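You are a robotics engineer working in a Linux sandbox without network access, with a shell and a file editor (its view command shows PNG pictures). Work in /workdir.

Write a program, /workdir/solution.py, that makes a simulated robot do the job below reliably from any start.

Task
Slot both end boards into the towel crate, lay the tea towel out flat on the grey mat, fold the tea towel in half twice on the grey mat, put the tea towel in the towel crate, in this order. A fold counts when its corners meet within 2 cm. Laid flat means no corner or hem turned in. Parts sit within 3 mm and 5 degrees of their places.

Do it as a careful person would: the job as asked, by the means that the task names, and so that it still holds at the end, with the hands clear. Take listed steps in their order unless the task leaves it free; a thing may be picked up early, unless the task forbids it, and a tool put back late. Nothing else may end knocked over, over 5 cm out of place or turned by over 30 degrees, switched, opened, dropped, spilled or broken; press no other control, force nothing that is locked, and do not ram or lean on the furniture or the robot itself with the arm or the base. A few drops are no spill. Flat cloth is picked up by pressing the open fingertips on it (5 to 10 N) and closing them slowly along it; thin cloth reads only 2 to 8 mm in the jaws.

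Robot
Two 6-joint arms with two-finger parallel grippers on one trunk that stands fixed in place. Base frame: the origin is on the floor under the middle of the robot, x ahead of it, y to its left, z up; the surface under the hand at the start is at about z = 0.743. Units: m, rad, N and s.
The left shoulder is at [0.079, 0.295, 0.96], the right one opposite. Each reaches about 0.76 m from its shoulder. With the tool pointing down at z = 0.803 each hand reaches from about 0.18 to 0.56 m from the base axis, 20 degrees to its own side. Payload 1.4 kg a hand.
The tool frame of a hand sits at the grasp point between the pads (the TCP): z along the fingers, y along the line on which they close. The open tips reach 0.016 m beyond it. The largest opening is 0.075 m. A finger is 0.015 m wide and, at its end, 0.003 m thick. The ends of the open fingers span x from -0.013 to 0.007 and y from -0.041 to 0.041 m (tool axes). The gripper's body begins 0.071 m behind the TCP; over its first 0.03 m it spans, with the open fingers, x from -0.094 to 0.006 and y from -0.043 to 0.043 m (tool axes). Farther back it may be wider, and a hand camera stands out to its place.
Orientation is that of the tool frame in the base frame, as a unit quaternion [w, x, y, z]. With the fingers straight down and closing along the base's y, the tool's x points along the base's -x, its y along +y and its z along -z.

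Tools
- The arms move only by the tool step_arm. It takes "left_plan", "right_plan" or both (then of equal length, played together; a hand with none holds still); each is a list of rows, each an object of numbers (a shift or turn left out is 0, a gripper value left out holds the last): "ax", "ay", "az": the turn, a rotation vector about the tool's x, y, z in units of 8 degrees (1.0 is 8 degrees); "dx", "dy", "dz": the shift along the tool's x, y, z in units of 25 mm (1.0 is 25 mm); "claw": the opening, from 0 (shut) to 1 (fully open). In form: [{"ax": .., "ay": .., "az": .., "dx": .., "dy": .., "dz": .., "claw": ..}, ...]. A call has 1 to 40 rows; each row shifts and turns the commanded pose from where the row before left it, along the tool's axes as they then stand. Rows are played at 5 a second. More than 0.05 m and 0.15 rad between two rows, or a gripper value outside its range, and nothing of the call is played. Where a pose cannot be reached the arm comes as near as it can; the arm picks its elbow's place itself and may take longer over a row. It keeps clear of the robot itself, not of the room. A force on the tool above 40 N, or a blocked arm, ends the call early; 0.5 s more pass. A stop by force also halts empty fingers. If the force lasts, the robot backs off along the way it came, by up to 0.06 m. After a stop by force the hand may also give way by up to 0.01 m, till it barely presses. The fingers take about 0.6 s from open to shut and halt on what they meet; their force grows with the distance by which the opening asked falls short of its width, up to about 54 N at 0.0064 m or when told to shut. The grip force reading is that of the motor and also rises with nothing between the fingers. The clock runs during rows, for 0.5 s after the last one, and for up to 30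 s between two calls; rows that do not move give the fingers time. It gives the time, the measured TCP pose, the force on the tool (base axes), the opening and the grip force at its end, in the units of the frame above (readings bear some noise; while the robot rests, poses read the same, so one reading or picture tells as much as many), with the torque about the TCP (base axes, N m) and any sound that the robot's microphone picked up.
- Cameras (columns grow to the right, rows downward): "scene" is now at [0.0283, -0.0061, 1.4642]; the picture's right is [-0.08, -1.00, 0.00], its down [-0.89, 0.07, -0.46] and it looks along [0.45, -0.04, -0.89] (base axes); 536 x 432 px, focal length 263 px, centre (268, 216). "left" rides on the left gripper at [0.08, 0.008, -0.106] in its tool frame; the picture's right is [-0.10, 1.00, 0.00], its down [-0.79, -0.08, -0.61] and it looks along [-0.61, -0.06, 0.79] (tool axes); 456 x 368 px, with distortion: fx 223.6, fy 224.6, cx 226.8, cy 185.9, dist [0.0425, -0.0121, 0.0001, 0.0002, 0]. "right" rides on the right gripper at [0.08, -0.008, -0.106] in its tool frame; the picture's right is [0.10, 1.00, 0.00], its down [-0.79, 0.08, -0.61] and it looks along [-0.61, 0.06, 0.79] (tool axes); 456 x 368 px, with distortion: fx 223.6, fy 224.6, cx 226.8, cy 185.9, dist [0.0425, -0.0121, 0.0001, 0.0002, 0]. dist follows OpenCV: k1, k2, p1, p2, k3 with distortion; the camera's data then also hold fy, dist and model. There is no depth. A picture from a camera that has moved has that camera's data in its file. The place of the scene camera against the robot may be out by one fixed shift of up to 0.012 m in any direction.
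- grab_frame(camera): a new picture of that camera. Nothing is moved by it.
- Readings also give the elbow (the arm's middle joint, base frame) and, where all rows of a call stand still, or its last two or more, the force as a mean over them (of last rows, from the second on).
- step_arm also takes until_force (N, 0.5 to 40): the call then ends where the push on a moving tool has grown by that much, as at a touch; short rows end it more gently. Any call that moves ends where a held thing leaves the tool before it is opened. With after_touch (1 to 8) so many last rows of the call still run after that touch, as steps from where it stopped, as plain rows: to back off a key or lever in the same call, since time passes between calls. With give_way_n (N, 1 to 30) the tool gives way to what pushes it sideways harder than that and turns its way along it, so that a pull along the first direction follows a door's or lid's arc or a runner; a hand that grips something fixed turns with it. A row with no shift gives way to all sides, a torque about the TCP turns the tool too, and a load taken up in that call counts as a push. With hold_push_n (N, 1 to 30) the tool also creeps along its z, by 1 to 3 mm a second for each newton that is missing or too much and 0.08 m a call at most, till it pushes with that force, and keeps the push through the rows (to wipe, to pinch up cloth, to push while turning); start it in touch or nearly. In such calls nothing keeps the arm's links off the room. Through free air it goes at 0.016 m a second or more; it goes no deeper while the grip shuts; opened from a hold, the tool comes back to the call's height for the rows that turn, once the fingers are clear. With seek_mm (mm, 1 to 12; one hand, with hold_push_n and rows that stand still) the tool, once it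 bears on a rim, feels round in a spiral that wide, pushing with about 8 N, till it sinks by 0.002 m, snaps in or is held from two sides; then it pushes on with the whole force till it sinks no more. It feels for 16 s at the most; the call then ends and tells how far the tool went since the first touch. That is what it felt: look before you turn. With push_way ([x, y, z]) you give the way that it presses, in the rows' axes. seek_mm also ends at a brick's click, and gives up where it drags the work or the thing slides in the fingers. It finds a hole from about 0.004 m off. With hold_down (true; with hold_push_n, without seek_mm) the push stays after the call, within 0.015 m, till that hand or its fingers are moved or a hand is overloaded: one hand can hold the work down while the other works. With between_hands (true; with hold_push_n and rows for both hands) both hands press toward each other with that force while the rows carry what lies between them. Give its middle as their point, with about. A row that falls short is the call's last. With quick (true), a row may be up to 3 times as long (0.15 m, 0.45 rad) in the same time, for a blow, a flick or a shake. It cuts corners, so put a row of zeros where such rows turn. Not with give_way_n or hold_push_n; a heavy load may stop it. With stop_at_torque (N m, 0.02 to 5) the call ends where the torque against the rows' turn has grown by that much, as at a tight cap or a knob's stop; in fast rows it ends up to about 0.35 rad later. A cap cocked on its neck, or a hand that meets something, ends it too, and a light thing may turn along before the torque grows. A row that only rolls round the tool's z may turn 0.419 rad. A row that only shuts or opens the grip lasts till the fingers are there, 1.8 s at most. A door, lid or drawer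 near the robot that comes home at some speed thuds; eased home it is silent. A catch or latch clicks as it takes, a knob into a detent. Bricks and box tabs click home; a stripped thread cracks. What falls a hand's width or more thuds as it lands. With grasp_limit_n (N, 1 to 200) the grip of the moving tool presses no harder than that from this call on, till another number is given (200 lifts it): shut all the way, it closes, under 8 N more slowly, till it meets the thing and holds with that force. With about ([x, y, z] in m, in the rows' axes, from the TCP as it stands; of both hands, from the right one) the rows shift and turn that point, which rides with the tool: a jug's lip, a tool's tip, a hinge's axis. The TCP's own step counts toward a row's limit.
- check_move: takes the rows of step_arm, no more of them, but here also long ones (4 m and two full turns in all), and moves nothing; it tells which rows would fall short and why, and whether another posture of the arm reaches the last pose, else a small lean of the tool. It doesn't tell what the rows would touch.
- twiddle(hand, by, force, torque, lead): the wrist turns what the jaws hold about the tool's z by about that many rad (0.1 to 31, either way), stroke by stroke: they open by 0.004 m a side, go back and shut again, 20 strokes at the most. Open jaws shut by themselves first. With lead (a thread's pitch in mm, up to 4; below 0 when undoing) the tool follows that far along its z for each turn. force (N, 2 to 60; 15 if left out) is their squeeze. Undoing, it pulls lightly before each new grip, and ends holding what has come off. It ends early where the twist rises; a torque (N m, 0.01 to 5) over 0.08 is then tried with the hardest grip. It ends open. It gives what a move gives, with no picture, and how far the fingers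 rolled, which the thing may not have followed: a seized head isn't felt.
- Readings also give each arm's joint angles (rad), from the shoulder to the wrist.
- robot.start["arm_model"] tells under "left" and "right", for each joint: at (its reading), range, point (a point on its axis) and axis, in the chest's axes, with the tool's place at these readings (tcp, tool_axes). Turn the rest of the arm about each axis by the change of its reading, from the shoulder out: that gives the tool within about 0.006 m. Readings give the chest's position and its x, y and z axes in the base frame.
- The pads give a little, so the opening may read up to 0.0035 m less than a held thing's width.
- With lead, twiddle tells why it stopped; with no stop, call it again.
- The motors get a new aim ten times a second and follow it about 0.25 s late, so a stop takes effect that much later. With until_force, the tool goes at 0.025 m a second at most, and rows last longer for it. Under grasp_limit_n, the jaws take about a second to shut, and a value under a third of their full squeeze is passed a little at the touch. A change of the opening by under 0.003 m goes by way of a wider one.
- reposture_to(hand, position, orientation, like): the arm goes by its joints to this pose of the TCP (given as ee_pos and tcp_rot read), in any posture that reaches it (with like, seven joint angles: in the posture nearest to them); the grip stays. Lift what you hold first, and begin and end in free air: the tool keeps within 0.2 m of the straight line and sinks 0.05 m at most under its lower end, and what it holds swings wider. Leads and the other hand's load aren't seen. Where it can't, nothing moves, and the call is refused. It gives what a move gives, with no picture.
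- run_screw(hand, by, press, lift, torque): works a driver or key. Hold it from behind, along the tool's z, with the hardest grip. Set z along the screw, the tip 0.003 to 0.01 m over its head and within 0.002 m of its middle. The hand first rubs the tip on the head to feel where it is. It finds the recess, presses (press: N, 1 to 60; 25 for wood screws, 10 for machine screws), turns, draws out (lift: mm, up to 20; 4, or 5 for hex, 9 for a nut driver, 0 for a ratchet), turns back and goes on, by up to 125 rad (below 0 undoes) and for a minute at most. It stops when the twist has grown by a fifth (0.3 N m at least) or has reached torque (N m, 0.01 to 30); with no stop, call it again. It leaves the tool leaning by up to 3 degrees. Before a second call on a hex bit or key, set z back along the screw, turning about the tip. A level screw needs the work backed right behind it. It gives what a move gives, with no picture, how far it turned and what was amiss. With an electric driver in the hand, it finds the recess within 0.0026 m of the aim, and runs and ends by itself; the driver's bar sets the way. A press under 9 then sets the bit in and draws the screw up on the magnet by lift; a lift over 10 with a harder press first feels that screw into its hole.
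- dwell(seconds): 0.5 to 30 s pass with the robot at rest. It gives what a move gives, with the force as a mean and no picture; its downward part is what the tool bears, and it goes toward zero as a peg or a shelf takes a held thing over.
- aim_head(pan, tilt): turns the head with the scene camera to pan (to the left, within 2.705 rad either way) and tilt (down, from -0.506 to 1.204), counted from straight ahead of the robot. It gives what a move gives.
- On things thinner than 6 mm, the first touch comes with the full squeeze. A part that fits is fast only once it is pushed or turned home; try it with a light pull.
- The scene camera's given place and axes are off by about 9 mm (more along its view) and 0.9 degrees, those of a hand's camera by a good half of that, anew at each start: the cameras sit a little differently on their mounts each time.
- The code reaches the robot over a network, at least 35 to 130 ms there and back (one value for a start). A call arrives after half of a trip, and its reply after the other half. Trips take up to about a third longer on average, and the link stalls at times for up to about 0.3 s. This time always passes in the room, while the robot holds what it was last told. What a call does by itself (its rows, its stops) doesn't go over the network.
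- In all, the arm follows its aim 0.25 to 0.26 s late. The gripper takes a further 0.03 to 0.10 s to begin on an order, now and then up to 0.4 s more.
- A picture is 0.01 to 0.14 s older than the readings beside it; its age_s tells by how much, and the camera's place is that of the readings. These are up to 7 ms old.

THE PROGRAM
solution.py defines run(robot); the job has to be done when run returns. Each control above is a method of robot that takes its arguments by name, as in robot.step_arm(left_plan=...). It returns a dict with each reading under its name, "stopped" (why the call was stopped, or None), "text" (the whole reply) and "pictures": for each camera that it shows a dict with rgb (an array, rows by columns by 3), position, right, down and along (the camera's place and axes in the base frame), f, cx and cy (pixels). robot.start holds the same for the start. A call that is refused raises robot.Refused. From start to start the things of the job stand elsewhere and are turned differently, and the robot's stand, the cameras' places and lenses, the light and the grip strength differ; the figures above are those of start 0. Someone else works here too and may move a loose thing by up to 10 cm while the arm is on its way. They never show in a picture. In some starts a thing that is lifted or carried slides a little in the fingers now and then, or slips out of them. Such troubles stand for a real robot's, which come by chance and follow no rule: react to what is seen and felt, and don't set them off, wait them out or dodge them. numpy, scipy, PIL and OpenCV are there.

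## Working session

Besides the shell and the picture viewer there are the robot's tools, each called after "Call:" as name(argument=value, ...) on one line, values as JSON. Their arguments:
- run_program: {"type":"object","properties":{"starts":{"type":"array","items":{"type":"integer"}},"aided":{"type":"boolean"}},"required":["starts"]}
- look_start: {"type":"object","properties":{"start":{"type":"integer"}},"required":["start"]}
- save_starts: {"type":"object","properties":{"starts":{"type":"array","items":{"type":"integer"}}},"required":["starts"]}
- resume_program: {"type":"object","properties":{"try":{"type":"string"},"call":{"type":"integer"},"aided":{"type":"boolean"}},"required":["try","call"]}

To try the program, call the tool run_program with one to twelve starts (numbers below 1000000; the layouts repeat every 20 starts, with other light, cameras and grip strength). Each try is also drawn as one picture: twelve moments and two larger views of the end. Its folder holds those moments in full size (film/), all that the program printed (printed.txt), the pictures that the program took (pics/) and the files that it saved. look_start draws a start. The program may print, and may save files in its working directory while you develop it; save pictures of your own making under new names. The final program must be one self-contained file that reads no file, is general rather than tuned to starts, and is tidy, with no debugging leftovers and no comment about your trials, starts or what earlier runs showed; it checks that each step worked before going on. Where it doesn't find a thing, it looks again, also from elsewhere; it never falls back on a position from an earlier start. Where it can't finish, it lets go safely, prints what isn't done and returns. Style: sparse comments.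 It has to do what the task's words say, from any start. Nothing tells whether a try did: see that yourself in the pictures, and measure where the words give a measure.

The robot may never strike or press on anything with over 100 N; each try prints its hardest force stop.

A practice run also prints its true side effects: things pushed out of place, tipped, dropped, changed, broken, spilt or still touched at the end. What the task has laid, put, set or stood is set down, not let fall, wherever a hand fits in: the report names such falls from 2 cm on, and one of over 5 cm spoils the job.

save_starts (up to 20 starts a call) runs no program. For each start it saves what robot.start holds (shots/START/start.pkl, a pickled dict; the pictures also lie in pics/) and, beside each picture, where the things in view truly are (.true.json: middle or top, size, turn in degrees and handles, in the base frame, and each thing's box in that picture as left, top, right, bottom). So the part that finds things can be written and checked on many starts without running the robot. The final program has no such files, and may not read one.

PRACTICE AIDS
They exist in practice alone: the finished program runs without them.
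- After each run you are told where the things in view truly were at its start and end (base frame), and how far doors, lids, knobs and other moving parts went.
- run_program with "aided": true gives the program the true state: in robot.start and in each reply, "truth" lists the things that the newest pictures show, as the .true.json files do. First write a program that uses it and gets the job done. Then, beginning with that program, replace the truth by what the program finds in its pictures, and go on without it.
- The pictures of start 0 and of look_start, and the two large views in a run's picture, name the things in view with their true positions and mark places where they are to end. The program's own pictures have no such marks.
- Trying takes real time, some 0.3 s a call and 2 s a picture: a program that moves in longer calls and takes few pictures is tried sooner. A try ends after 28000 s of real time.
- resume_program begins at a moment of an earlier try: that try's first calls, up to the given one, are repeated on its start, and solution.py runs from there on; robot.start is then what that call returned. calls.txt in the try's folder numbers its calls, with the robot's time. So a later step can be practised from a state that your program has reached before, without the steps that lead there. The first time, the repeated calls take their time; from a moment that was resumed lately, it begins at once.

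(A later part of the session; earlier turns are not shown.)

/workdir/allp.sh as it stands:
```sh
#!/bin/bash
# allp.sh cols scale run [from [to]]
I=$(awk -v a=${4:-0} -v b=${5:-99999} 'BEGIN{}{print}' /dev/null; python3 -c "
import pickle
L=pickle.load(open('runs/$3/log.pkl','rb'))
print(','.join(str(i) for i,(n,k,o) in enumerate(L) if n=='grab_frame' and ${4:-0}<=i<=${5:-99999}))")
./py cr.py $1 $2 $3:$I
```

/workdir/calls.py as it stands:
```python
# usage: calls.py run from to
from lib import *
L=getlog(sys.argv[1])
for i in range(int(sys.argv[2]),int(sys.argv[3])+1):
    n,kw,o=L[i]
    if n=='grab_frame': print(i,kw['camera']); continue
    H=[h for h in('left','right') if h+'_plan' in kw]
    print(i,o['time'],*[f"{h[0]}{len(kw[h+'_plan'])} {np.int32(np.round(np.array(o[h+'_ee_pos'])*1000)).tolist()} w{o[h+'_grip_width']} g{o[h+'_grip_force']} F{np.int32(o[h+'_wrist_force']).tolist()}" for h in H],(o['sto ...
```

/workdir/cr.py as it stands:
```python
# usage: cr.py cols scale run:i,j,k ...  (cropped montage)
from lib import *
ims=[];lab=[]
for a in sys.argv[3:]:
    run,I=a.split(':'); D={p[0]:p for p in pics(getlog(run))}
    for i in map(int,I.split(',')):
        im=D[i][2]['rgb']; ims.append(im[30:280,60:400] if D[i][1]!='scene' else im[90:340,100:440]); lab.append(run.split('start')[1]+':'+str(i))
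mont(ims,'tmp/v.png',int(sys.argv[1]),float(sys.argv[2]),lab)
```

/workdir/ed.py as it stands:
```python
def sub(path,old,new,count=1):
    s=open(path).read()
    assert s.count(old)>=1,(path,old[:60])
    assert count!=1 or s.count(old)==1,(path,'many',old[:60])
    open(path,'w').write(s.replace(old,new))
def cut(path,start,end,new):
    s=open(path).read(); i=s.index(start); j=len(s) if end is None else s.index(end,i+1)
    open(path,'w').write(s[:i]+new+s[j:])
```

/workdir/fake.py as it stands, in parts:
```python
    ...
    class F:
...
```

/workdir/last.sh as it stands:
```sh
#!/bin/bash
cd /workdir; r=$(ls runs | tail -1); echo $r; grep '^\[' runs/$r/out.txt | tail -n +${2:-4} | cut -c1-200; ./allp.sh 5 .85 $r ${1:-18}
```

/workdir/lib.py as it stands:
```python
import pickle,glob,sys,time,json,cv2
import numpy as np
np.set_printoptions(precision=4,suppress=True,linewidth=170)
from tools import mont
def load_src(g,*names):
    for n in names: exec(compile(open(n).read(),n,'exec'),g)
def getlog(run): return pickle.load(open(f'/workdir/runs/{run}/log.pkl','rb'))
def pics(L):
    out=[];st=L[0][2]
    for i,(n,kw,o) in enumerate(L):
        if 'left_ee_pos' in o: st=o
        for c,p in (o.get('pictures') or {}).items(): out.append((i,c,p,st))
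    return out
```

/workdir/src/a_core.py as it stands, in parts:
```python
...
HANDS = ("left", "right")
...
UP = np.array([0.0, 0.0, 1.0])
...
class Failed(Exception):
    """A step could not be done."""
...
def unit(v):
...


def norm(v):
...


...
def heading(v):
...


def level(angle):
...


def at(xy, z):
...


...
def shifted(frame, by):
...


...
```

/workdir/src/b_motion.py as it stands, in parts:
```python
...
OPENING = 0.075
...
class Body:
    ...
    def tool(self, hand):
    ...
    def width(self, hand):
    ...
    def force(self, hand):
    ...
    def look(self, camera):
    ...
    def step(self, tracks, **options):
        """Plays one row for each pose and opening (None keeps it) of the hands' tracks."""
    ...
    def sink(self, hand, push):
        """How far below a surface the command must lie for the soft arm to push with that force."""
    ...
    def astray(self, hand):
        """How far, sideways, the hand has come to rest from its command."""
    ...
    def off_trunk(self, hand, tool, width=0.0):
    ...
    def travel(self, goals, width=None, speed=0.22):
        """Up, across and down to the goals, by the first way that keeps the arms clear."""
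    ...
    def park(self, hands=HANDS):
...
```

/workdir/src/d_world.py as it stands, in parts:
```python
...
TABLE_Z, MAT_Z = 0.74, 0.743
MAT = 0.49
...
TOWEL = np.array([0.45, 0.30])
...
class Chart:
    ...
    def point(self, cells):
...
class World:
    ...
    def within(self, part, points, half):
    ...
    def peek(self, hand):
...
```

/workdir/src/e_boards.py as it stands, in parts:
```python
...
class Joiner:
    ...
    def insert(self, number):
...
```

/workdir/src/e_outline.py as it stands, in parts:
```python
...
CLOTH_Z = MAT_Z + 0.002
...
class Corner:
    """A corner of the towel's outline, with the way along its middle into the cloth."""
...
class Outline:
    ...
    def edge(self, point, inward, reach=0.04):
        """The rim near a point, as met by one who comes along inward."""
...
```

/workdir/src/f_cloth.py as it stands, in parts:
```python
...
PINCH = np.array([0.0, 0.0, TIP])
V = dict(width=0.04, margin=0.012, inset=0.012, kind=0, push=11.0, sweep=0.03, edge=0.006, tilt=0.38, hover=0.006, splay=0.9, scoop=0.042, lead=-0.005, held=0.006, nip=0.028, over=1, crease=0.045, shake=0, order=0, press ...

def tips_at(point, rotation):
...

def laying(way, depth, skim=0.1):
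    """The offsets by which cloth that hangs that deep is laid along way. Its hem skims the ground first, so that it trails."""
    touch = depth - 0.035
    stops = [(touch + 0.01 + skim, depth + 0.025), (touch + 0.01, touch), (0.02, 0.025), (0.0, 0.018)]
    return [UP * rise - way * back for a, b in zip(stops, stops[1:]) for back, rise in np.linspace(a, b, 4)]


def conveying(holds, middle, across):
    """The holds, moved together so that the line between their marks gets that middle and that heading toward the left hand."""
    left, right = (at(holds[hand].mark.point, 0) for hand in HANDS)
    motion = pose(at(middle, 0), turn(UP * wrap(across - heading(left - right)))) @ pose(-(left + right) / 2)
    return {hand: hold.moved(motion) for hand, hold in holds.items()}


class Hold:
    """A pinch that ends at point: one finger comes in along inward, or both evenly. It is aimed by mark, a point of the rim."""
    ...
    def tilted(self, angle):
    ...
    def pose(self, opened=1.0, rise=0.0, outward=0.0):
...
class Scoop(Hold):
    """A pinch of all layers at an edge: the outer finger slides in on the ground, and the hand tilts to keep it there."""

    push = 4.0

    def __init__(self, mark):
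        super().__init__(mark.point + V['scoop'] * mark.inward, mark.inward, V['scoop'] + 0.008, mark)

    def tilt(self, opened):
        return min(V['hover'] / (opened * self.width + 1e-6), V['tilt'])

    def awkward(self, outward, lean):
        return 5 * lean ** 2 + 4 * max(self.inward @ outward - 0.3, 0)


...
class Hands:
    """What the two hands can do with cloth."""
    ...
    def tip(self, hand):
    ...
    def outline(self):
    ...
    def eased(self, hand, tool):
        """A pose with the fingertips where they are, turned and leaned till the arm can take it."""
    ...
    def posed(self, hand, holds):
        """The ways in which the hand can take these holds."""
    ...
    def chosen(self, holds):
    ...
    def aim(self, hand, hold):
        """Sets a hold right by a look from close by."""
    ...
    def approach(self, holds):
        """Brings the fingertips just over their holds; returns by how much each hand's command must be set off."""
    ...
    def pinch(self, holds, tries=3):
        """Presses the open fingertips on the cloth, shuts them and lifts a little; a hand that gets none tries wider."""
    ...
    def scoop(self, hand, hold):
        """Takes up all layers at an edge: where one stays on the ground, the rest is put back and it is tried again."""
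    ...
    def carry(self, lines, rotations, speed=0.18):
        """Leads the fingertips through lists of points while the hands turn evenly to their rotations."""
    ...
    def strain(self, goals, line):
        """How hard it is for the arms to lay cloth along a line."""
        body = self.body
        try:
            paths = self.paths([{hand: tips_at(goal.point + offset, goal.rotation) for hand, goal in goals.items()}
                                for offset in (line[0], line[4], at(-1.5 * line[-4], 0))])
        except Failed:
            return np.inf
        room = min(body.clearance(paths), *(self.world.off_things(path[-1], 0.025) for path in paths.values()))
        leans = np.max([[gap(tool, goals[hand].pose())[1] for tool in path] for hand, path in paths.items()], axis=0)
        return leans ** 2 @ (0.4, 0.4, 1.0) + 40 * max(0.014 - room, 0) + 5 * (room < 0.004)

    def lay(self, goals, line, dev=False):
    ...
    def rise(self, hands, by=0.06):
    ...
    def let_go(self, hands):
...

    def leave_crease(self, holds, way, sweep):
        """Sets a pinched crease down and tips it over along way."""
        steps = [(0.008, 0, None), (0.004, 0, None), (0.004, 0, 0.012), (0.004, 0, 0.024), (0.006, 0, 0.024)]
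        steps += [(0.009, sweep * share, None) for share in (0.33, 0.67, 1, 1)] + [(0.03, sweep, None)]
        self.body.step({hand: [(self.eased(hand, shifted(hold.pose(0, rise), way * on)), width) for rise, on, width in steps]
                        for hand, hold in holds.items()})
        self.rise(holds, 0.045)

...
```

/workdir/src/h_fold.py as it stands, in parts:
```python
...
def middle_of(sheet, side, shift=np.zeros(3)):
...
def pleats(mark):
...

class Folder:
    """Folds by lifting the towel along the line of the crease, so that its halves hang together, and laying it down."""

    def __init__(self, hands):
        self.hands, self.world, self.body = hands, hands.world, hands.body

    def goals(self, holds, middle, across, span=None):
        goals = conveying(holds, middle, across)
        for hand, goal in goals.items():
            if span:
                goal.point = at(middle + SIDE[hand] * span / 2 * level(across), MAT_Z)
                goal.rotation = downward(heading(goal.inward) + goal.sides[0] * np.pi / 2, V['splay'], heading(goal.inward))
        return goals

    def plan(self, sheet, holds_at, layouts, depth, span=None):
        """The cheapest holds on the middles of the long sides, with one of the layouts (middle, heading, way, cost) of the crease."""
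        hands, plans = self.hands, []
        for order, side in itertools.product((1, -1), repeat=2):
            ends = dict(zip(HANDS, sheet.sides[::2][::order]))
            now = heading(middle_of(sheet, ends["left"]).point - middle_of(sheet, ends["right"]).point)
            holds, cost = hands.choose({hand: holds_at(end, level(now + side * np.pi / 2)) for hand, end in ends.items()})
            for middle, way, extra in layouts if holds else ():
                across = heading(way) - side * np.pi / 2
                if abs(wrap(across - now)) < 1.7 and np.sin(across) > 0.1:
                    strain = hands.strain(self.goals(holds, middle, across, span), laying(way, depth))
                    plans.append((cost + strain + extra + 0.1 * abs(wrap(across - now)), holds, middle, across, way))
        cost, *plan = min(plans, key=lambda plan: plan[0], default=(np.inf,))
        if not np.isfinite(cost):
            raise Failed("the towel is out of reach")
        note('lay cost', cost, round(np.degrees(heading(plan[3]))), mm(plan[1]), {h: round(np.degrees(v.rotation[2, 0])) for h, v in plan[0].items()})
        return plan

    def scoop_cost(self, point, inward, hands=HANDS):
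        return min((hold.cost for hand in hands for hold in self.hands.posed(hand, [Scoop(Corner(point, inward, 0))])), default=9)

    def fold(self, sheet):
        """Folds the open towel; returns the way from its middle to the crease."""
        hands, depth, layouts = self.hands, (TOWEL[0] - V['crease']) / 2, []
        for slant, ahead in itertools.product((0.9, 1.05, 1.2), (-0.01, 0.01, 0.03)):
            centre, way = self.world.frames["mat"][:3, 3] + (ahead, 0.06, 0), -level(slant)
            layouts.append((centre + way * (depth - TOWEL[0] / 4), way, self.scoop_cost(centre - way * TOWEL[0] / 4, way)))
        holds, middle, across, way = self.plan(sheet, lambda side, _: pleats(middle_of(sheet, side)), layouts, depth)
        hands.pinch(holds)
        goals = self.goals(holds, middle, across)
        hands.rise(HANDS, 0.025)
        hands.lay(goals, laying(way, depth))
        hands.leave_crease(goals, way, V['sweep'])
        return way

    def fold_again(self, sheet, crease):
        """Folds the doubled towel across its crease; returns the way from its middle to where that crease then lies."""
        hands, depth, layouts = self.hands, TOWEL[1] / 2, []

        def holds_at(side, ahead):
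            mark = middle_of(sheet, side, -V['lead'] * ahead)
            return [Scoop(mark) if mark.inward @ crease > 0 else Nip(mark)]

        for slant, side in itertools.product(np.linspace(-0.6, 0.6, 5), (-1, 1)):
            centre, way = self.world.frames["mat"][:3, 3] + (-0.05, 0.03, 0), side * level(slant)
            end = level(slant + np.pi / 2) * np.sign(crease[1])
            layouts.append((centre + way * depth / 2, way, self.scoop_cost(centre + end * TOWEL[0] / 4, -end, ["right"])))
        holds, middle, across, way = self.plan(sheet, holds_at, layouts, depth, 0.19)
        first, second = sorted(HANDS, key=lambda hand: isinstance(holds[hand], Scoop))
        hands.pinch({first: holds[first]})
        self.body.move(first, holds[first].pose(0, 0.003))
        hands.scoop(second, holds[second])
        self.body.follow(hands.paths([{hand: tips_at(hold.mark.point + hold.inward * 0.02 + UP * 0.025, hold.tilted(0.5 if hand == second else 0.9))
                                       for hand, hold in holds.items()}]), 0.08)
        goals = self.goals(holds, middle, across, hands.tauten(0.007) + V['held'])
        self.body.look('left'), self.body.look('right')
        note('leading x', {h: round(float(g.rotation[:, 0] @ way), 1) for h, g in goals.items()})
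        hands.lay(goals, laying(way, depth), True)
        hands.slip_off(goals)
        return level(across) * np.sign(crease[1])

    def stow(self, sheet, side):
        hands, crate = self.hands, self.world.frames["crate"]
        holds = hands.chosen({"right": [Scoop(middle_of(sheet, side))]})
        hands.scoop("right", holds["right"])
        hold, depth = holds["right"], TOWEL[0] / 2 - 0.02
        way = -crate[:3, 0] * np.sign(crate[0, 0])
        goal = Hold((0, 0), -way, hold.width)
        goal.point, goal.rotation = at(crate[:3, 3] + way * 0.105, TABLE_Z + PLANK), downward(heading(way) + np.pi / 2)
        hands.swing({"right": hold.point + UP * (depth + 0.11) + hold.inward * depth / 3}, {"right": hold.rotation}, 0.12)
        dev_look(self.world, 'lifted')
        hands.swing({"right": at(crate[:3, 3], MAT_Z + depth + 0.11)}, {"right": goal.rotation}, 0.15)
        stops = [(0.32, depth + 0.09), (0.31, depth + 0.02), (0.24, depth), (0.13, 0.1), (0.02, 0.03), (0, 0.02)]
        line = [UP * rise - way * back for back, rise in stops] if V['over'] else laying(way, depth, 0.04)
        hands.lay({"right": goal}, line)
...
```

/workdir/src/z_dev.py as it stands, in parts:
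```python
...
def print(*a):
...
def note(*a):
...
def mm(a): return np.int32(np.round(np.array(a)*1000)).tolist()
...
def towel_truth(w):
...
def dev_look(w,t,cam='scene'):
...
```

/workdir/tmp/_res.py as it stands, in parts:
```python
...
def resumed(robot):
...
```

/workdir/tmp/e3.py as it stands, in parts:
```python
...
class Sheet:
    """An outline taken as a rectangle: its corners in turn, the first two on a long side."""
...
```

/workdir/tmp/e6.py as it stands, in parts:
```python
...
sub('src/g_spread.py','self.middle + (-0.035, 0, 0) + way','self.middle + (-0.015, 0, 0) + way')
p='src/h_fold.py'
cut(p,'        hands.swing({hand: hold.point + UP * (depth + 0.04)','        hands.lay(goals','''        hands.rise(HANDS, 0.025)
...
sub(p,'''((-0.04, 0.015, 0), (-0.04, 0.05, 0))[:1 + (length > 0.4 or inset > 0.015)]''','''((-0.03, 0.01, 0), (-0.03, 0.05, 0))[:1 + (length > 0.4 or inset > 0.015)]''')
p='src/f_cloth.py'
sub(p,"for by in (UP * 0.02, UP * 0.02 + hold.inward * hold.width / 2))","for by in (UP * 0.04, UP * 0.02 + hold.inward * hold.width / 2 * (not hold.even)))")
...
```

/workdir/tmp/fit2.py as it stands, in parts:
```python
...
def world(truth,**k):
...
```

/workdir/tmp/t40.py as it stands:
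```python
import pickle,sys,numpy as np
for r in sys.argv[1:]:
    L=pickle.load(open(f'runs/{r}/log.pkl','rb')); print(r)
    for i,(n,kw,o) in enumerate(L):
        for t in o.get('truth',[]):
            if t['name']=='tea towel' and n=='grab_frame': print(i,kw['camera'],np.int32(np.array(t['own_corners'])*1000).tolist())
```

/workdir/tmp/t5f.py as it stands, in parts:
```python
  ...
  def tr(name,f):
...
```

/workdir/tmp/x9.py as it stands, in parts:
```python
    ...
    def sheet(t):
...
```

```bash
cd /workdir && cp src/h_fold.py tmp/h_fold_B.py && cat > tmp/e.py <<'E'
from ed import *
p='src/h_fold.py'
cut(p,'class Folder:','    def stow(','''class Folder:
    """Folds the towel lengthwise, then turns one end of the strip over onto the other."""

    def __init__(self, hands):
        self.hands, self.world, self.body = hands, hands.world, hands.body

    def turning(self, ends):
        """The cheapest way to bring one of two ends onto the other: cost, hand, hold and goal."""
        body, options = self.body, [(np.inf, None, None, None)]
        for hand, (start, end) in itertools.product(HANDS, (ends, ends[::-1])):
            for hold in self.hands.posed(hand, [Scoop(start)]):
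                goal = Hold(end.point + V['held'] * end.inward, -start.inward, 0.0, end)
                goal.rotation = hold.rotation
                poses = [goal.pose(0, 0.01), goal.pose(0, 0.03, 0.02)]
                reach, room = min(body.room(hand, tool) for tool in poses), min(body.off_trunk(hand, tool, 0.024) for tool in poses)
                if reach > 0.02 and room > 0.004:
                    options.append((hold.cost + 4 * max(0.12 - reach, 0) + 30 * max(0.02 - room, 0), hand, hold, goal))
        return min(options, key=lambda option: option[0])

    def layouts(self):
        """Places on the mat for the strip, the best for the second fold first: cost, middle and heading."""
        mat, found = self.world.frames["mat"][:3, 3], []
        for slant, x, y in itertools.product((0, 0.15, 0.3, 0.45), (-0.1, -0.075, -0.05), (-0.005, 0.01)):
            centre, along = mat + (x, y, 0), level(np.pi / 2 + slant)
            corners = centre + np.array([(-1, -1), (1, -1), (1, 1), (-1, 1)]) * TOWEL / (2, 4) @ [along, level(slant)]
            if self.world.within("mat", corners, MAT / 2 + 0.002).all():
                ends = [Corner(centre - side * along * (TOWEL[0] / 2 - 0.005), side * along, 0.0) for side in (-1, 1)]
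                found.append((self.turning(ends)[0], centre, heading(along)))
        note('layouts', [(round(float(c), 2), mm(m[:2]), round(a, 2)) for c, m, a in sorted(found, key=lambda layout: layout[0])[:6]])
        return sorted(found, key=lambda layout: layout[0])[:6]

    def fold(self, sheet):
        """Lifts the open towel by its middle line, so that its halves hang together, and lays it down."""
        hands, depth, plans = self.hands, (TOWEL[1] - V['crease']) / 2, []
        marks = sorted((middle_of(sheet, side) for side in sheet.sides[1::2]), key=lambda mark: -mark.point[1])
        holds = hands.chosen({hand: pleats(mark) for hand, mark in zip(HANDS, marks)})
        for (cost, centre, across), side in itertools.product(self.layouts(), V['sides']):
            way = level(across + side * np.pi / 2)
            middle, line = centre + way * (depth - TOWEL[1] / 4), laying(way, depth, V['skim'], V['drag'])
            plans.append((cost + hands.strain(conveying(holds, middle, across), line), middle, across, way, line))
        cost, middle, across, way, line = min(plans, key=lambda plan: plan[0])
        note('lay cost', cost, mm(middle), round(np.degrees(heading(way))))
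        hands.pinch(holds)
        goals = conveying(holds, middle, across)
        hands.rise(HANDS, 0.025)
        hands.lay(goals, line)
        hands.leave_crease(goals, way, V['sweep'])
        return way

    def fold_again(self, sheet, crease):
        """Turns one end of the strip over onto the other; returns the way from the middle to the new crease."""
        hands, body = self.hands, self.body
        cost, hand, hold, goal = self.turning([middle_of(sheet, side, -V['lead'] * crease) for side in sheet.sides[1::2]])
        if hold is None:
            raise Failed("the towel is out of reach")
        note('turning', cost, hand, hold.rotation[:, 2], mm(goal.point))
        body.travel({hand: hands.eased(hand, goal.pose(0, 0.05))}, width=OPENING)
        hands.aim(hand, goal)
        hands.scoop(hand, hold)
        start = hold.mark.point + V['held'] * hold.inward
        half = norm(goal.point - start) / 2
        shares = np.linspace(0.125, 1, 15)
        line = [at(start + share * (goal.point - start), MAT_Z + 0.02 + V['apex'] * (half - 0.02) * (1 - abs(2 * share - 1))) for share in shares]
        hands.carry({hand: line[:7]}, {hand: goal.rotation}, 0.1)
        dev_look(self.world, 'apex'); body.look(hand)
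        hands.carry({hand: line[7:]}, {hand: goal.rotation}, 0.08)
        dev_look(self.world, 'over'); body.look(hand)
        note('goal', mm(goal.point), mm(hands.tip(hand)))
        goal.point -= 0.7 * body.astray(hand)
        hands.leave_crease({hand: goal}, hold.inward, 0.025, 0.004)
        return -hold.inward

''')
p='src/f_cloth.py'
cut(p,'def laying(','def conveying','''def laying(way, depth, skim=0.1, drag=0.0):
    """The offsets by which cloth that hangs that deep is laid along way. Its hem skims the ground first, so that it trails."""
    touch = depth - 0.035
    stops = [(drag + touch + 0.01 + skim, depth + 0.025), (drag + touch + 0.01, touch), (drag + 0.02, 0.025), (0.0, 0.018)]
    return [UP * rise - way * back for a, b in zip(stops, stops[1:]) for back, rise in np.linspace(a, b, 4)]


''')
sub(p,"for offset in (line[0], line[4], at(-1.5 * line[-4], 0))","for offset in (line[0], line[4], -0.03 * unit(at(line[0], 0)))")
sub(p,"def leave_crease(self, holds, way, sweep):","def leave_crease(self, holds, way, sweep, pile=0.0):")
sub(p,"shifted(hold.pose(0, rise), way * on)","shifted(hold.pose(0, rise + pile), way * on)")
sub(p,"lead=-0.005, held=0.006","lead=0.01, held=0.015, apex=0.9, sides=(-1, 1), skim=0.07, drag=0.04")
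E
python3 -c "import sys;sys.path.insert(0,'.');exec(open('tmp/e.py').read())"; cat tmp/t5f.py
```

```text
from fake import *
load_all(globals()); note=lambda *a:print('   ',*a) if a[0] in('lay cost','leading x') else None
for run in sys.argv[1:]:
  L,b,w,goto,R=fake_world(globals(),run); t=time.time(); m=w.frames['mat'][:3,3]; print('=====',run,m)
  J=Joiner(w)
  for p,s in zip(BOARDS,J.slots()): w.frames[p]=shifted(s,UP*(BOARD[2]/2-SEAT))
  H=Hands(w); S=Spreader(H); F=Folder(H); H.aim=lambda *a:None; H.tauten=lambda *a:.18
  fo=lambda c,*a:fake_outline(globals(),w,m[:2]+c,*a)
  H.close_up=lambda *a:fo((0,.5),(.1,.1))
  def tr(name,f):
    print(name); b.park(); t=time.time()
    try: return f()
    except Failed as e: print('   FAILED',e)
    finally: print('    cpu',round(time.time()-t,1))
  sh=Sheet(fo((-.015,.005),(.3,.45),SKEW))
  way=tr('1',lambda:F.fold(sh))
  s2=Sheet(fo((.01,.06),(.225,.3),heading(way))); way=tr('2',lambda:F.fold_again(s2,way))
  s3=Sheet(fo((-.05,.03),(.225,.15),heading(way))); tr('stow',lambda:F.stow(s3,max(s3.sides,key=lambda s:(s[0].point+s[1].point)@way)))
  print(R.rows/5,time.time()-t)
```

```bash
cd /workdir && python3 - <<'E'
from ed import *
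p='tmp/t5f.py'
sub(p,"('lay cost','leading x')","('lay cost','layouts','turning')")
cut(p,"  s2=Sheet","  print(R.rows","""  _,c,a=F.layouts()[0]; c=(c-m)[:2]
  s2=Sheet(fo(c,(.44,.15),a)); way=tr('2',lambda:F.fold_again(s2,way))
  s3=Sheet(fo(c-way[:2]*.11,(.225,.15),heading(way))); tr('stow',lambda:F.stow(s3,max(s3.sides,key=lambda s:(s[0].point+s[1].point)@way)))
""")
E
./py tmp/t5f.py 018_start1 018_start6 018_start3 2>&1 | cut -c1-250
```

```text
===== 018_start1 [ 0.4471 -0.0616  0.74  ]
1
    layouts [(0.29, [397, -67], 2.02), (0.36, [372, -67], 2.02), (0.43, [397, -52], 2.02), (0.47, [397, -67], 1.87), (0.53, [372, -67], 1.87), (0.75, [347, -67], 1.87)]
    lay cost 0.47179088856725226 [350, -89, 740] -154
    cpu 4.4
    layouts [(0.29, [397, -67], 2.02), (0.36, [372, -67], 2.02), (0.43, [397, -52], 2.02), (0.47, [397, -67], 1.87), (0.53, [372, -67], 1.87), (0.75, [347, -67], 1.87)]
2
    turning 0.127926651470726 right [ 0.0782  0.0384 -0.9962] [317, 122, 743]
    cpu 0.7
stow
    cpu 0.5
92.8 9.234342336654663
===== 018_start6 [ 0.4505 -0.0726  0.74  ]
1
    layouts [(0.23, [401, -78], 2.02), (0.61, [376, -78], 2.02), (0.67, [401, -78], 1.87), (0.7, [376, -78], 1.87), (0.74, [376, -78], 1.72), (0.77, [351, -78], 1.72)]
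    lay cost 0.4044752996048383 [353, -100, 740] -154
    cpu 4.5
    layouts [(0.23, [401, -78], 2.02), (0.61, [376, -78], 2.02), (0.67, [401, -78], 1.87), (0.7, [376, -78], 1.87), (0.74, [376, -78], 1.72), (0.77, [351, -78], 1.72)]
2
    turning 0.42352023643547687 right [ 0.0785  0.0378 -0.9962] [320, 111, 743]
    cpu 0.7
stow
    cpu 0.5
92.6 8.975967645645142
===== 018_start3 [ 0.4458 -0.0591  0.74  ]
1
    layouts [(0.4, [396, -64], 2.02), (0.48, [371, -64], 2.02), (0.49, [396, -49], 2.02), (0.58, [396, -64], 1.87), (0.59, [371, -64], 1.87), (0.79, [346, -64], 1.87)]
    lay cost 0.47149128433684795 [348, -87, 740] -154
    cpu 4.2
    layouts [(0.4, [396, -64], 2.02), (0.48, [371, -64], 2.02), (0.49, [396, -49], 2.02), (0.58, [396, -64], 1.87), (0.59, [371, -64], 1.87), (0.79, [346, -64], 1.87)]
2
    turning 0.24174938450401254 right [ 0.0783  0.0382 -0.9962] [316, 124, 743]
    cpu 0.6
stow
    cpu 0.6
93.0 9.044198989868164
```

```bash
cd /workdir && sed -i 's/itertools.product((0, 0.15, 0.3, 0.45), (-0.1, -0.075, -0.05), (-0.005, 0.01))/itertools.product((0.3, 0.45, 0.6), (-0.075, -0.05, -0.025), (-0.012, 0, 0.012))/' src/h_fold.py && cat > tmp/x9.py <<'E'

def run(robot):
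    import os
    b,w=resumed(robot); H=Hands(w); F=Folder(H); rng=np.random.default_rng(list(os.urandom(4))); pick=lambda *a:float(rng.choice(a))
    def sheet(t):
        b.park(); sh=Sheet(H.outline()); c=towel_truth(w)[0]; u=unit(sh.corners[1].point-sh.corners[0].point); v=np.cross(UP,u); m=c.mean(0)-sh.centre
        print('!',SPY.n,t,'%.2f'%sh.share,mm(sh.lengths.T.ravel()),mm((c-c.mean(0))@np.array([u*np.sign(u@m),v*np.sign(v@m),UP]).T),'spread',mm(max(norm(p-q) for p in c for q in c))); return sh
    sh=sheet('start')
    if sh.share>.7: F.fold(sh); w.peek('left'); w.peek('right'); sh=sheet('FOLD1')
    way=F.fold_again(sh,unit(at(sh.centre-towel_truth(w)[0].mean(0),0))); w.peek('right')
    sh=sheet('FOLD2')
    c=towel_truth(w)[0]
    if max(norm(p-q) for p in c for q in c)<.03: F.stow(sh,max(sh.sides[1::2],key=lambda s:(s[0].point+s[1].point)@way)); w.peek('right'); sheet('STOWED')
E
./mkres tmp/x9.py 018_start1:274 018_start1:257 018_start6:222
```

```text
(no output)
```

Call:
resume_program(try="018_start1", call=257, aided=true)

```text
start 1: the program ran to its end; ended at 562 s after 36 calls; force stops 0; side effects: none; picture: runs/032_start1/film.png
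truly, at the start (base frame, m): end board middle [0.223, 0.329, 0.778], turned -82.0 degrees; end board middle [0.273, 0.336, 0.778], turned -82.0 degrees; tea towel middle [0.498, 0.309, 0.759], its own corners [[0.451, 0.386, 0.741], [0.403, 0.274, 0.741], [0.595, 0.3, 0.741], [0.554, 0.376, 0.741]], 24% lying open; grey mat top [0.445, -0.07, 0.743], turned -90.0 degrees; towel crate top [0.405, -0.465, 0.748], turned -90.0 degrees; board rest middle [0.248, 0.332, 0.75], turned -82.0 degrees
truly, at the end (base frame, m): end board middle [0.234, -0.469, 0.781], turned 90.0 degrees; end board middle [0.564, -0.473, 0.781], turned -90.0 degrees; tea towel middle [0.375, 0.023, 0.75], its own corners [[0.38, 0.164, 0.753], [0.35, 0.155, 0.746], [0.375, 0.158, 0.752], [0.48, -0.007, 0.744]], 30% lying open; grey mat top [0.445, -0.07, 0.743], turned -90.0 degrees; towel crate top [0.4, -0.47, 0.748], turned -91.0 degrees; board rest middle [0.247, 0.332, 0.75], turned -82.0 degrees; towel crate middle [0.4, -0.47, 0.77], turned -91.0 degrees
! 2 start 1.03 [433, 439, 307, 310] [[-215, -155, -3], [-219, 153, 0], [216, 154, 0], [217, -153, 3]] spread 533
! 17 FOLD1 0.51 [424, 432, 161, 161] [[214, 9, 7], [218, -25, -2], [-215, 4, -2], [-217, 11, -4]] spread 437
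! 36 FOLD2 0.30 [216, 270, 176, 161] [[48, 10, 4], [56, -20, -3], [46, 3, 3], [-150, 8, -5]] spread 208
wall 126 cpu 7
```

```bash
cd /workdir && ./last.sh 6 2
```

```text
032_start1
[2 490s] lay cost 0.3466 [350, -84, 740] -154
[7 511s] pinch {'left': ([469, 152], -10, 0.045, 0.0, 'c0:113', 0.0026), 'right': ([388, -246], 169, 0.045, 0.0, 'c2:102', 0.0028)}
[10 514s] hanging [[465, 203, 781], [460, 205, 789], [648, -186, 796], [644, -180, 775]] 0.16
[17 527s] turning 0.3699 right [0.1589, 0.0699, -0.9848] [327, 130, 743]
[23 543s] pinch {'right': ([486, -208], 114, 0.05, 0.0, 'c2:49', 0.0016)}
[25 544s] scooped 419 0
[27 548s] apex [[380, 170, 755], [347, 159, 746], [470, -37, 923], [515, -44, 744]] 0.37
[30 552s] over [[380, 170, 755], [351, 163, 746], [377, 163, 761], [482, 1, 744]] 0.3
[31 552s] goal [325, 133, 743] [322, 133, 766]
```

View /workdir/tmp/v.png

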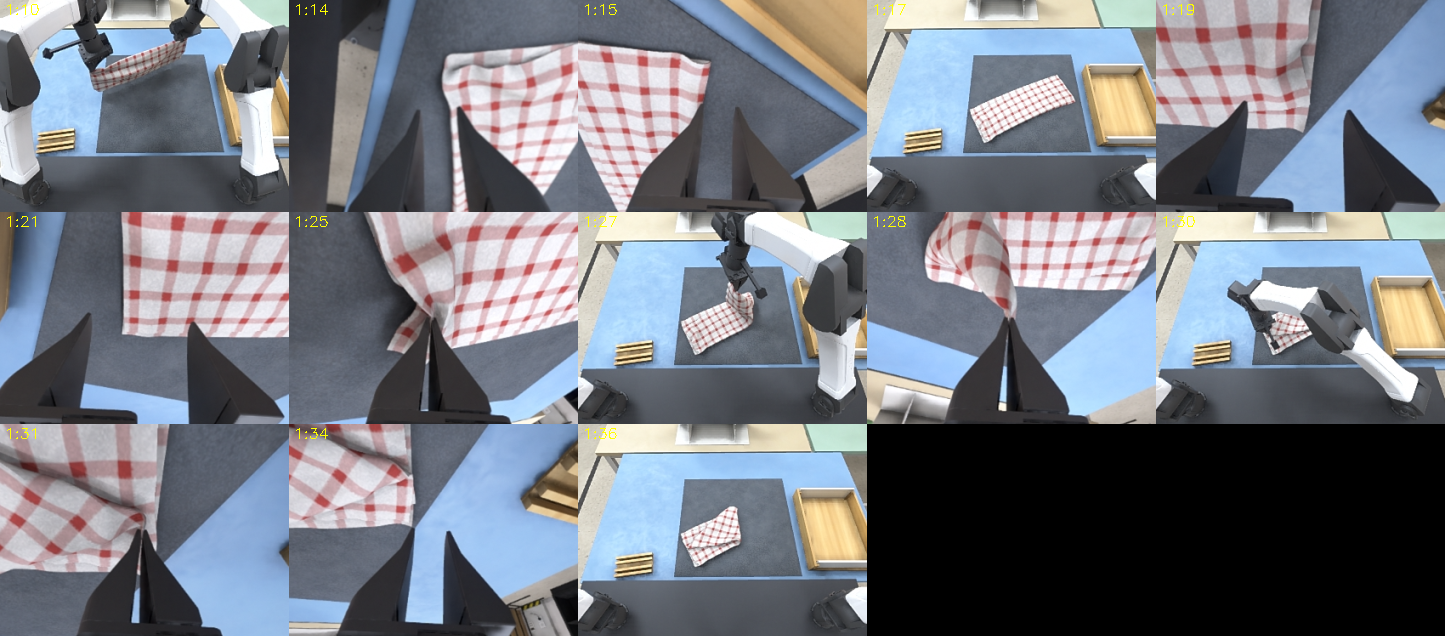

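```bash
cd /workdir && cat tipcr.py && ./py cr.py 3 1.1 032_start1:21,25,28 030_start1:26 031_start1:26 029_start1:11 && python3 calls.py 032_start1 20 27
```

```text
from lib import *
ims=[];lab=[]
for a in sys.argv[3:]:
    run,I=a.split(':'); D={p[0]:p for p in pics(getlog(run))}
    for i in map(int,I.split(',')):
        ims.append(D[i][2]['rgb'][85:205,140:320]); lab.append(str(i))
mont(ims,'tmp/v.png',int(sys.argv[1]),float(sys.argv[2]),lab)Traceback (most recent call last):
  File "/workdir/cr.py", line 7, in <module>
    im=D[i][2]['rgb']; ims.append(im[30:280,60:400] if D[i][1]!='scene' else im[90:340,100:440]); lab.append(run.split('start')[1]+':'+str(i))
       ~^^^
KeyError: 11
```

View /workdir/tmp/v.png

```text
The path /workdir/tmp/v.png does not exist. Please provide a valid path.
```

```bash
cd /workdir && ./py cr.py 3 1.4 032_start1:21,25,28 030_start1:26 031_start1:26 && python3 calls.py 032_start1 20 27; ./py tmp/t40.py 032_start1 | tail -9; grep -h -E "pinch|scooped" runs/02[2-9]_*/out.txt | cut -c1-150 | grep -v "'left.*'right'"
```

```text
20 536.7 r15 [496, -248, 815] w0.0749 g0.1 F[1, 0, 1]  
21 right
22 538.1 r3 [493, -244, 786] w0.0498 g0.1 F[5, 0, 1]  
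23 543.2 r20 [484, -227, 774] w0.0016 g60.5 F[2, 0, -1]  
24 544.2 r2 [485, -231, 790] w0.0016 g60.0 F[0, 0, -1]  
25 right
26 547.6 r13 [408, -64, 943] w0.0016 g60.0 F[-4, -2, -2]  
27 scene
19 right [[379, 162, 755], [346, 151, 746], [556, -229, 746], [563, -228, 744]]
21 right [[379, 162, 755], [346, 151, 746], [556, -229, 746], [563, -228, 744]]
25 right [[379, 162, 755], [346, 151, 746], [544, -225, 770], [546, -230, 744]]
27 scene [[379, 162, 755], [346, 151, 746], [468, -46, 923], [513, -53, 744]]
28 right [[379, 162, 755], [346, 151, 746], [468, -47, 923], [512, -53, 744]]
30 scene [[379, 162, 755], [350, 155, 746], [376, 155, 761], [480, -8, 744]]
31 right [[379, 162, 755], [350, 155, 746], [376, 155, 761], [480, -8, 744]]
34 right [[380, 164, 753], [350, 155, 746], [375, 158, 752], [480, -7, 744]]
36 scene [[380, 164, 753], [350, 155, 746], [375, 158, 752], [480, -7, 744]]
    hands.pinch(holds)
  File "solution.py", line 1500, in pinch
[23 568s] pinch {'right': ([390, 35], -66, 0.052, 0.0, 'c0:157', 0.0079)}
[12 546s] pinch {'right': ([388, -141], 119, 0.042, 0.91, 'c1:192', 0.0022)}
[21 568s] pinch {'right': ([351, -76], 40, 0.036, 0.0, 'c1:241', 0.002)}
[25 579s] pinch {'left': ([475, 3], -147, 0.055, 0.0, 'c1:104', 0.0)}
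[30 588s] pinch {'left': ([450, -12], -147, 0.067, 0.0, 'c1:82', 0.0024)}
[32 589s] scooped 421 0
[48 615s] pinch {'right': ([379, -69], 58, 0.055, 0.0, 'c0:175', 0.0026)}
[50 616s] scooped 419 0
[21 539s] pinch {'right': ([416, -67], 59, 0.036, 0.0, 'c0:247', 0.0019)}
[26 551s] pinch {'left': ([489, 60], -119, 0.05, 0.0, 'c0:145', 0.002)}
[28 552s] scooped 420 0
[50 582s] pinch {'right': ([410, -100], 92, 0.05, 0.0, 'c0:204', 0.0032)}
[52 583s] scooped 420 0
```

View /workdir/tmp/v.png

```text
The path /workdir/tmp/v.png does not exist. Please provide a valid path.
```

```bash
cd /workdir && ./py cr.py 3 1.4 032_start1:21,25,28 030_start1:26 031_start1:26 029_start1:28
```

```text
(no output)
```

View /workdir/tmp/v.png

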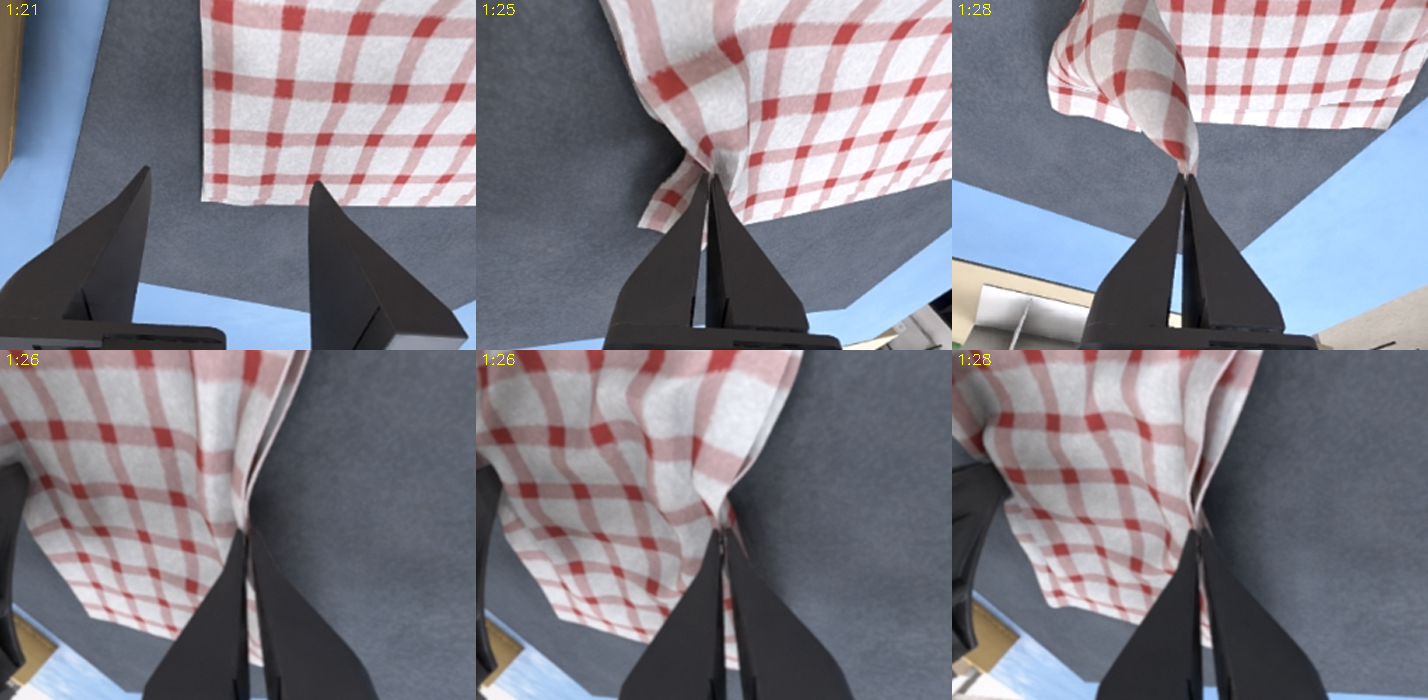

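```bash
cd /workdir && cat > tmp/x10.py <<'E'

def run(robot):
    b,w=resumed(robot); H=Hands(w); hand='right'
    b.park(); sh=Sheet(H.outline()); c=towel_truth(w)[0]; a,z=at(c[2],CLOTH_Z),at(c[0],CLOTH_Z); u=unit(z-a); inward=np.cross(UP,u)
    def P(hold,s,W,tilt,rise):
        R=hold.tilted(tilt); tip=hold.mark.point+s*hold.inward; y=R[:,1]*np.sign(R[:,1]@hold.inward)
        return tips_at(at(tip,MAT_Z+rise)+y*W/2,R)
    T=lambda h,W,m=.38:min(h/(W+1e-6),m)
    def closing(W,h,s0,s1): return [(s0+(s1-s0)*k,W*(1-k),T(h,W*(1-k))) for k in np.linspace(0,1,13)]
    variants=[('B',8,closing(.05,.0025,-.008,.042)),
      ('D',4,[(s,.05,.25) for s in np.linspace(-.008,.02,4)]+closing(.05,.007,.02,.025)[::3][:1]+closing(.05,.007,.02,.025)[2:11:2]+closing(.05,.007,.02,.025)[10:]),
      ('C',6,closing(.03,.003,-.008,.022)),
      ('E',4,[(s,.02,.85) for s in np.linspace(-.008,.04,10)]+[(.04,W,.85) for W in (.012,.006,0)])]
    for (name,push,steps),d in zip(variants,(.13,.31,.22,.04)):
      try:
        ol=H.outline(); hold=Scoop(ol.edge(a+u*d,inward)); hold=H.chosen({hand:[hold]})[hand]
        off=H.approach({hand:hold})[hand]; sink=b.sink(hand,push)
        tr=lambda st,rise:(shifted(P(hold,*st,rise),off),st[1])
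        b.step({hand:[tr(steps[0],r) for r in (.015,.008,0,-sink/2,-sink,-sink)]})
        for k in range(1,13,3):
            b.step({hand:[tr(st,-sink) for st in steps[k:k+3]]}); b.look(hand)
            t=b.tool(hand); y=t[:3,1]*np.sign(t[:3,1]@inward); o=H.tip(hand)-y*b.width(hand)/2
            note(name,np.round(steps[k+2],3),'s',mm((o-hold.mark.point)@inward),'z',mm(10*(o[2]-MAT_Z)),'tilt',y[2],b.width(hand),b.force(hand))
        b.step({hand:[tr(steps[-1],r) for r in (-sink,0,.02,.04,.05)]}); b.look(hand); note('width',b.width(hand))
        hold=Scoop(hold.mark); hold=H.chosen({hand:[hold]})[hand]
        b.step({hand:[(hold.pose(*st),st[0]*hold.width) for st in ((0,.03,.012),(0,.01,.02),(0,.004,.025),(.4,.004,.025),(.4,.004,.035),(.4,.03,.035))]}); H.rise([hand]); b.park()
      except Failed as e: note('failed',e); H.let_go([hand]); b.park()
E
./mkres tmp/x10.py 018_start1:274 018_start1:257 018_start6:237
```

```text
(no output)
```

Call:
resume_program(try="018_start6", call=237, aided=true)

```text
start 6: the program ran to its end; ended at 549 s after 64 calls; force stops 2, the hardest at 51 N; side effects: none; picture: runs/033_start6/film.png
truly, at the start (base frame, m): end board middle [0.275, 0.32, 0.778], turned -83.0 degrees; end board middle [0.324, 0.327, 0.778], turned -83.0 degrees; tea towel middle [0.498, 0.309, 0.759], its own corners [[0.451, 0.386, 0.741], [0.403, 0.274, 0.741], [0.595, 0.3, 0.741], [0.554, 0.376, 0.741]], 24% lying open; grey mat top [0.445, -0.07, 0.743], turned -90.0 degrees; towel crate top [0.405, -0.465, 0.748], turned -90.0 degrees; board rest middle [0.3, 0.324, 0.75], turned -83.0 degrees
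truly, at the end (base frame, m): end board middle [0.24, -0.464, 0.781], turned 90.0 degrees; end board middle [0.57, -0.466, 0.781], turned 90.0 degrees; tea towel middle [0.427, -0.078, 0.748], its own corners [[0.602, 0.015, 0.744], [0.594, 0.047, 0.75], [0.368, -0.286, 0.751], [0.417, -0.246, 0.744]], 47% lying open; grey mat top [0.445, -0.07, 0.743], turned -90.0 degrees; towel crate top [0.405, -0.465, 0.748], turned -90.0 degrees; towel crate middle [0.405, -0.465, 0.77], turned -90.0 degrees; board rest middle [0.299, 0.323, 0.75], turned -82.0 degrees
wall 130 cpu 3
```

```bash
cd /workdir && r=$(ls runs | tail -1); cut -c1-130 runs/$r/out.txt; I=$(python3 -c "
import pickle
L=pickle.load(open('runs/$r/log.pkl','rb'))
print(','.join(str(i) for i,(n,k,o) in enumerate(L) if n=='grab_frame' and k['camera']=='right'))"); ./py tipcr.py 6 1.35 $r:$I
```

```text
[9 475s] B [0.005, 0.038, 0.067] s 0 z -7 tilt 0.0468 0.0377 [-2.9, -1.7, 7.5]
[11 476s] B [0.017, 0.025, 0.1] s 11 z -5 tilt 0.0654 0.0246 [0.6, -0.7, 5.5]
[13 478s] B [0.03, 0.012, 0.2] s 15 z -2 tilt 0.1411 0.0135 [-4.3, -2.4, 5.8]
[15 479s] B [0.042, 0.0, 0.38] s 25 z 18 tilt 0.3031 0.0028 [1.4, -0.8, 6.1]
[17 481s] width 0.0028
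[27 498s] D [0.02, 0.05, 0.25] s 0 z 32 tilt 0.1954 0.0505 [6.0, -0.3, 3.3]
[29 499s] D [0.022, 0.033, 0.21] s 12 z 25 tilt 0.1665 0.0336 [-5.8, -5.7, 4.1]
[31 501s] D [0.024, 0.008, 0.38] s 13 z 214 tilt 0.3148 0.0088 [-7.1, -2.8, 5.8]
[33 502s] D [0.025, 0.0, 0.38] s 22 z 104 tilt 0.3566 0.0042 [-6.1, -3.0, 4.3]
[35 504s] width 0.0033
[45 521s] C [-0.001, 0.022, 0.133] s -1 z 4 tilt 0.1168 0.0222 [-3.5, -1.2, 4.0]
[47 522s] C [0.007, 0.015, 0.2] s 4 z 12 tilt 0.1759 0.0142 [8.6, 3.9, 3.5]
[49 524s] C [0.014, 0.008, 0.38] s 8 z 21 tilt 0.2809 0.0084 [12.0, 2.2, -1.0]
[51 525s] C [0.022, 0.0, 0.38] s 12 z 24 tilt 0.3457 0.0009 [6.3, 1.1, 5.6]
[53 527s] width 0.0006
[61 543s] failed stopped in row 7 (right hand): the force on the tool passed its limit at 40 N (the readings are from after the st
```

View /workdir/tmp/v.png

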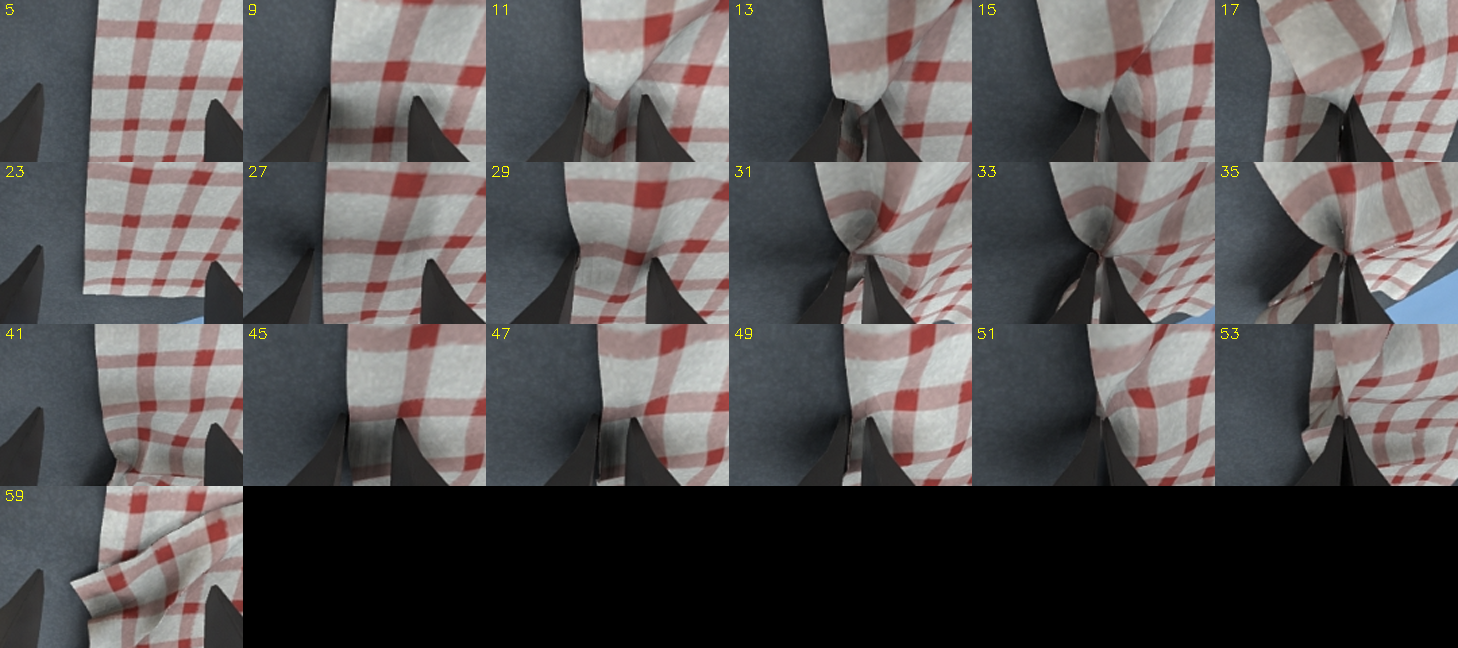

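```bash
cd /workdir && cat > tmp/e.py <<'E'
from ed import *
p='src/f_cloth.py'
sub(p,"tilt=0.38, hover=0.006","tilt=0.12, hover=0.004")
sub(p,"scoop=0.042","scoop=0.062")
sub(p,"held=0.015","held=0.052")
sub(p,"    push = 4.0\n","    push = 7.0\n")
p='src/h_fold.py'
sub(p,"        hands.leave_crease({hand: goal}, hold.inward, 0.025, 0.004)\n","""        for steps in ([(0.012, 0, None), (0.008, 0, None)], [(0.008, 0.006, 0.012), (0.008, 0.012, 0.024)], [(0.01, 0.024, 0.048), (0.012, 0.037, 0.074)],
                      [(0.012, 0.047, None), (0.012, 0.057, None)], [(0.012, 0.067, None), (0.012, 0.077, None)], [(0.012, 0.087, None), (0.012, 0.097, None)], [(0.05, 0.05, None)]):
            body.step({hand: [(hands.eased(hand, goal.pose(0, rise, on)), width) for rise, on, width in steps]})
            dev_look(self.world, 'release', hand)
""")
E
python3 -c "import sys;sys.path.insert(0,'.');exec(open('tmp/e.py').read())"; ./mkres tmp/x9.py 018_start1:274 018_start1:257 018_start6:237
```

```text
(no output)
```

Call:
resume_program(try="018_start1", call=257, aided=true)

```text
start 1: the program ran to its end; ended at 567 s after 49 calls; force stops 0; side effects: none; picture: runs/034_start1/film.png
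truly, at the start (base frame, m): end board middle [0.223, 0.329, 0.778], turned -82.0 degrees; end board middle [0.273, 0.336, 0.778], turned -82.0 degrees; tea towel middle [0.498, 0.309, 0.759], its own corners [[0.451, 0.386, 0.741], [0.403, 0.274, 0.741], [0.595, 0.3, 0.741], [0.554, 0.376, 0.741]], 24% lying open; grey mat top [0.445, -0.07, 0.743], turned -90.0 degrees; towel crate top [0.405, -0.465, 0.748], turned -90.0 degrees; board rest middle [0.248, 0.332, 0.75], turned -82.0 degrees
truly, at the end (base frame, m): end board middle [0.234, -0.469, 0.781], turned 90.0 degrees; end board middle [0.564, -0.473, 0.781], turned -90.0 degrees; tea towel middle [0.357, 0.048, 0.75], its own corners [[0.388, 0.163, 0.753], [0.385, 0.149, 0.745], [0.395, 0.17, 0.764], [0.393, 0.164, 0.771]], 25% lying open; grey mat top [0.445, -0.07, 0.743], turned -90.0 degrees; towel crate top [0.4, -0.47, 0.748], turned -91.0 degrees; board rest middle [0.247, 0.332, 0.75], turned -82.0 degrees; towel crate middle [0.4, -0.47, 0.77], turned -91.0 degrees
! 2 start 1.03 [433, 439, 307, 310] [[-215, -155, -3], [-219, 153, 0], [216, 154, 0], [217, -153, 3]] spread 533
! 18 FOLD1 0.47 [424, 435, 162, 151] [[219, -3, 7], [208, -9, -1], [-213, 9, -2], [-214, 3, -3]] spread 433
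! 49 FOLD2 0.25 [213, 213, 148, 163] [[2, -1, -5], [-9, -10, -13], [6, 8, 6], [1, 4, 13]] spread 31
wall 142 cpu 9
```

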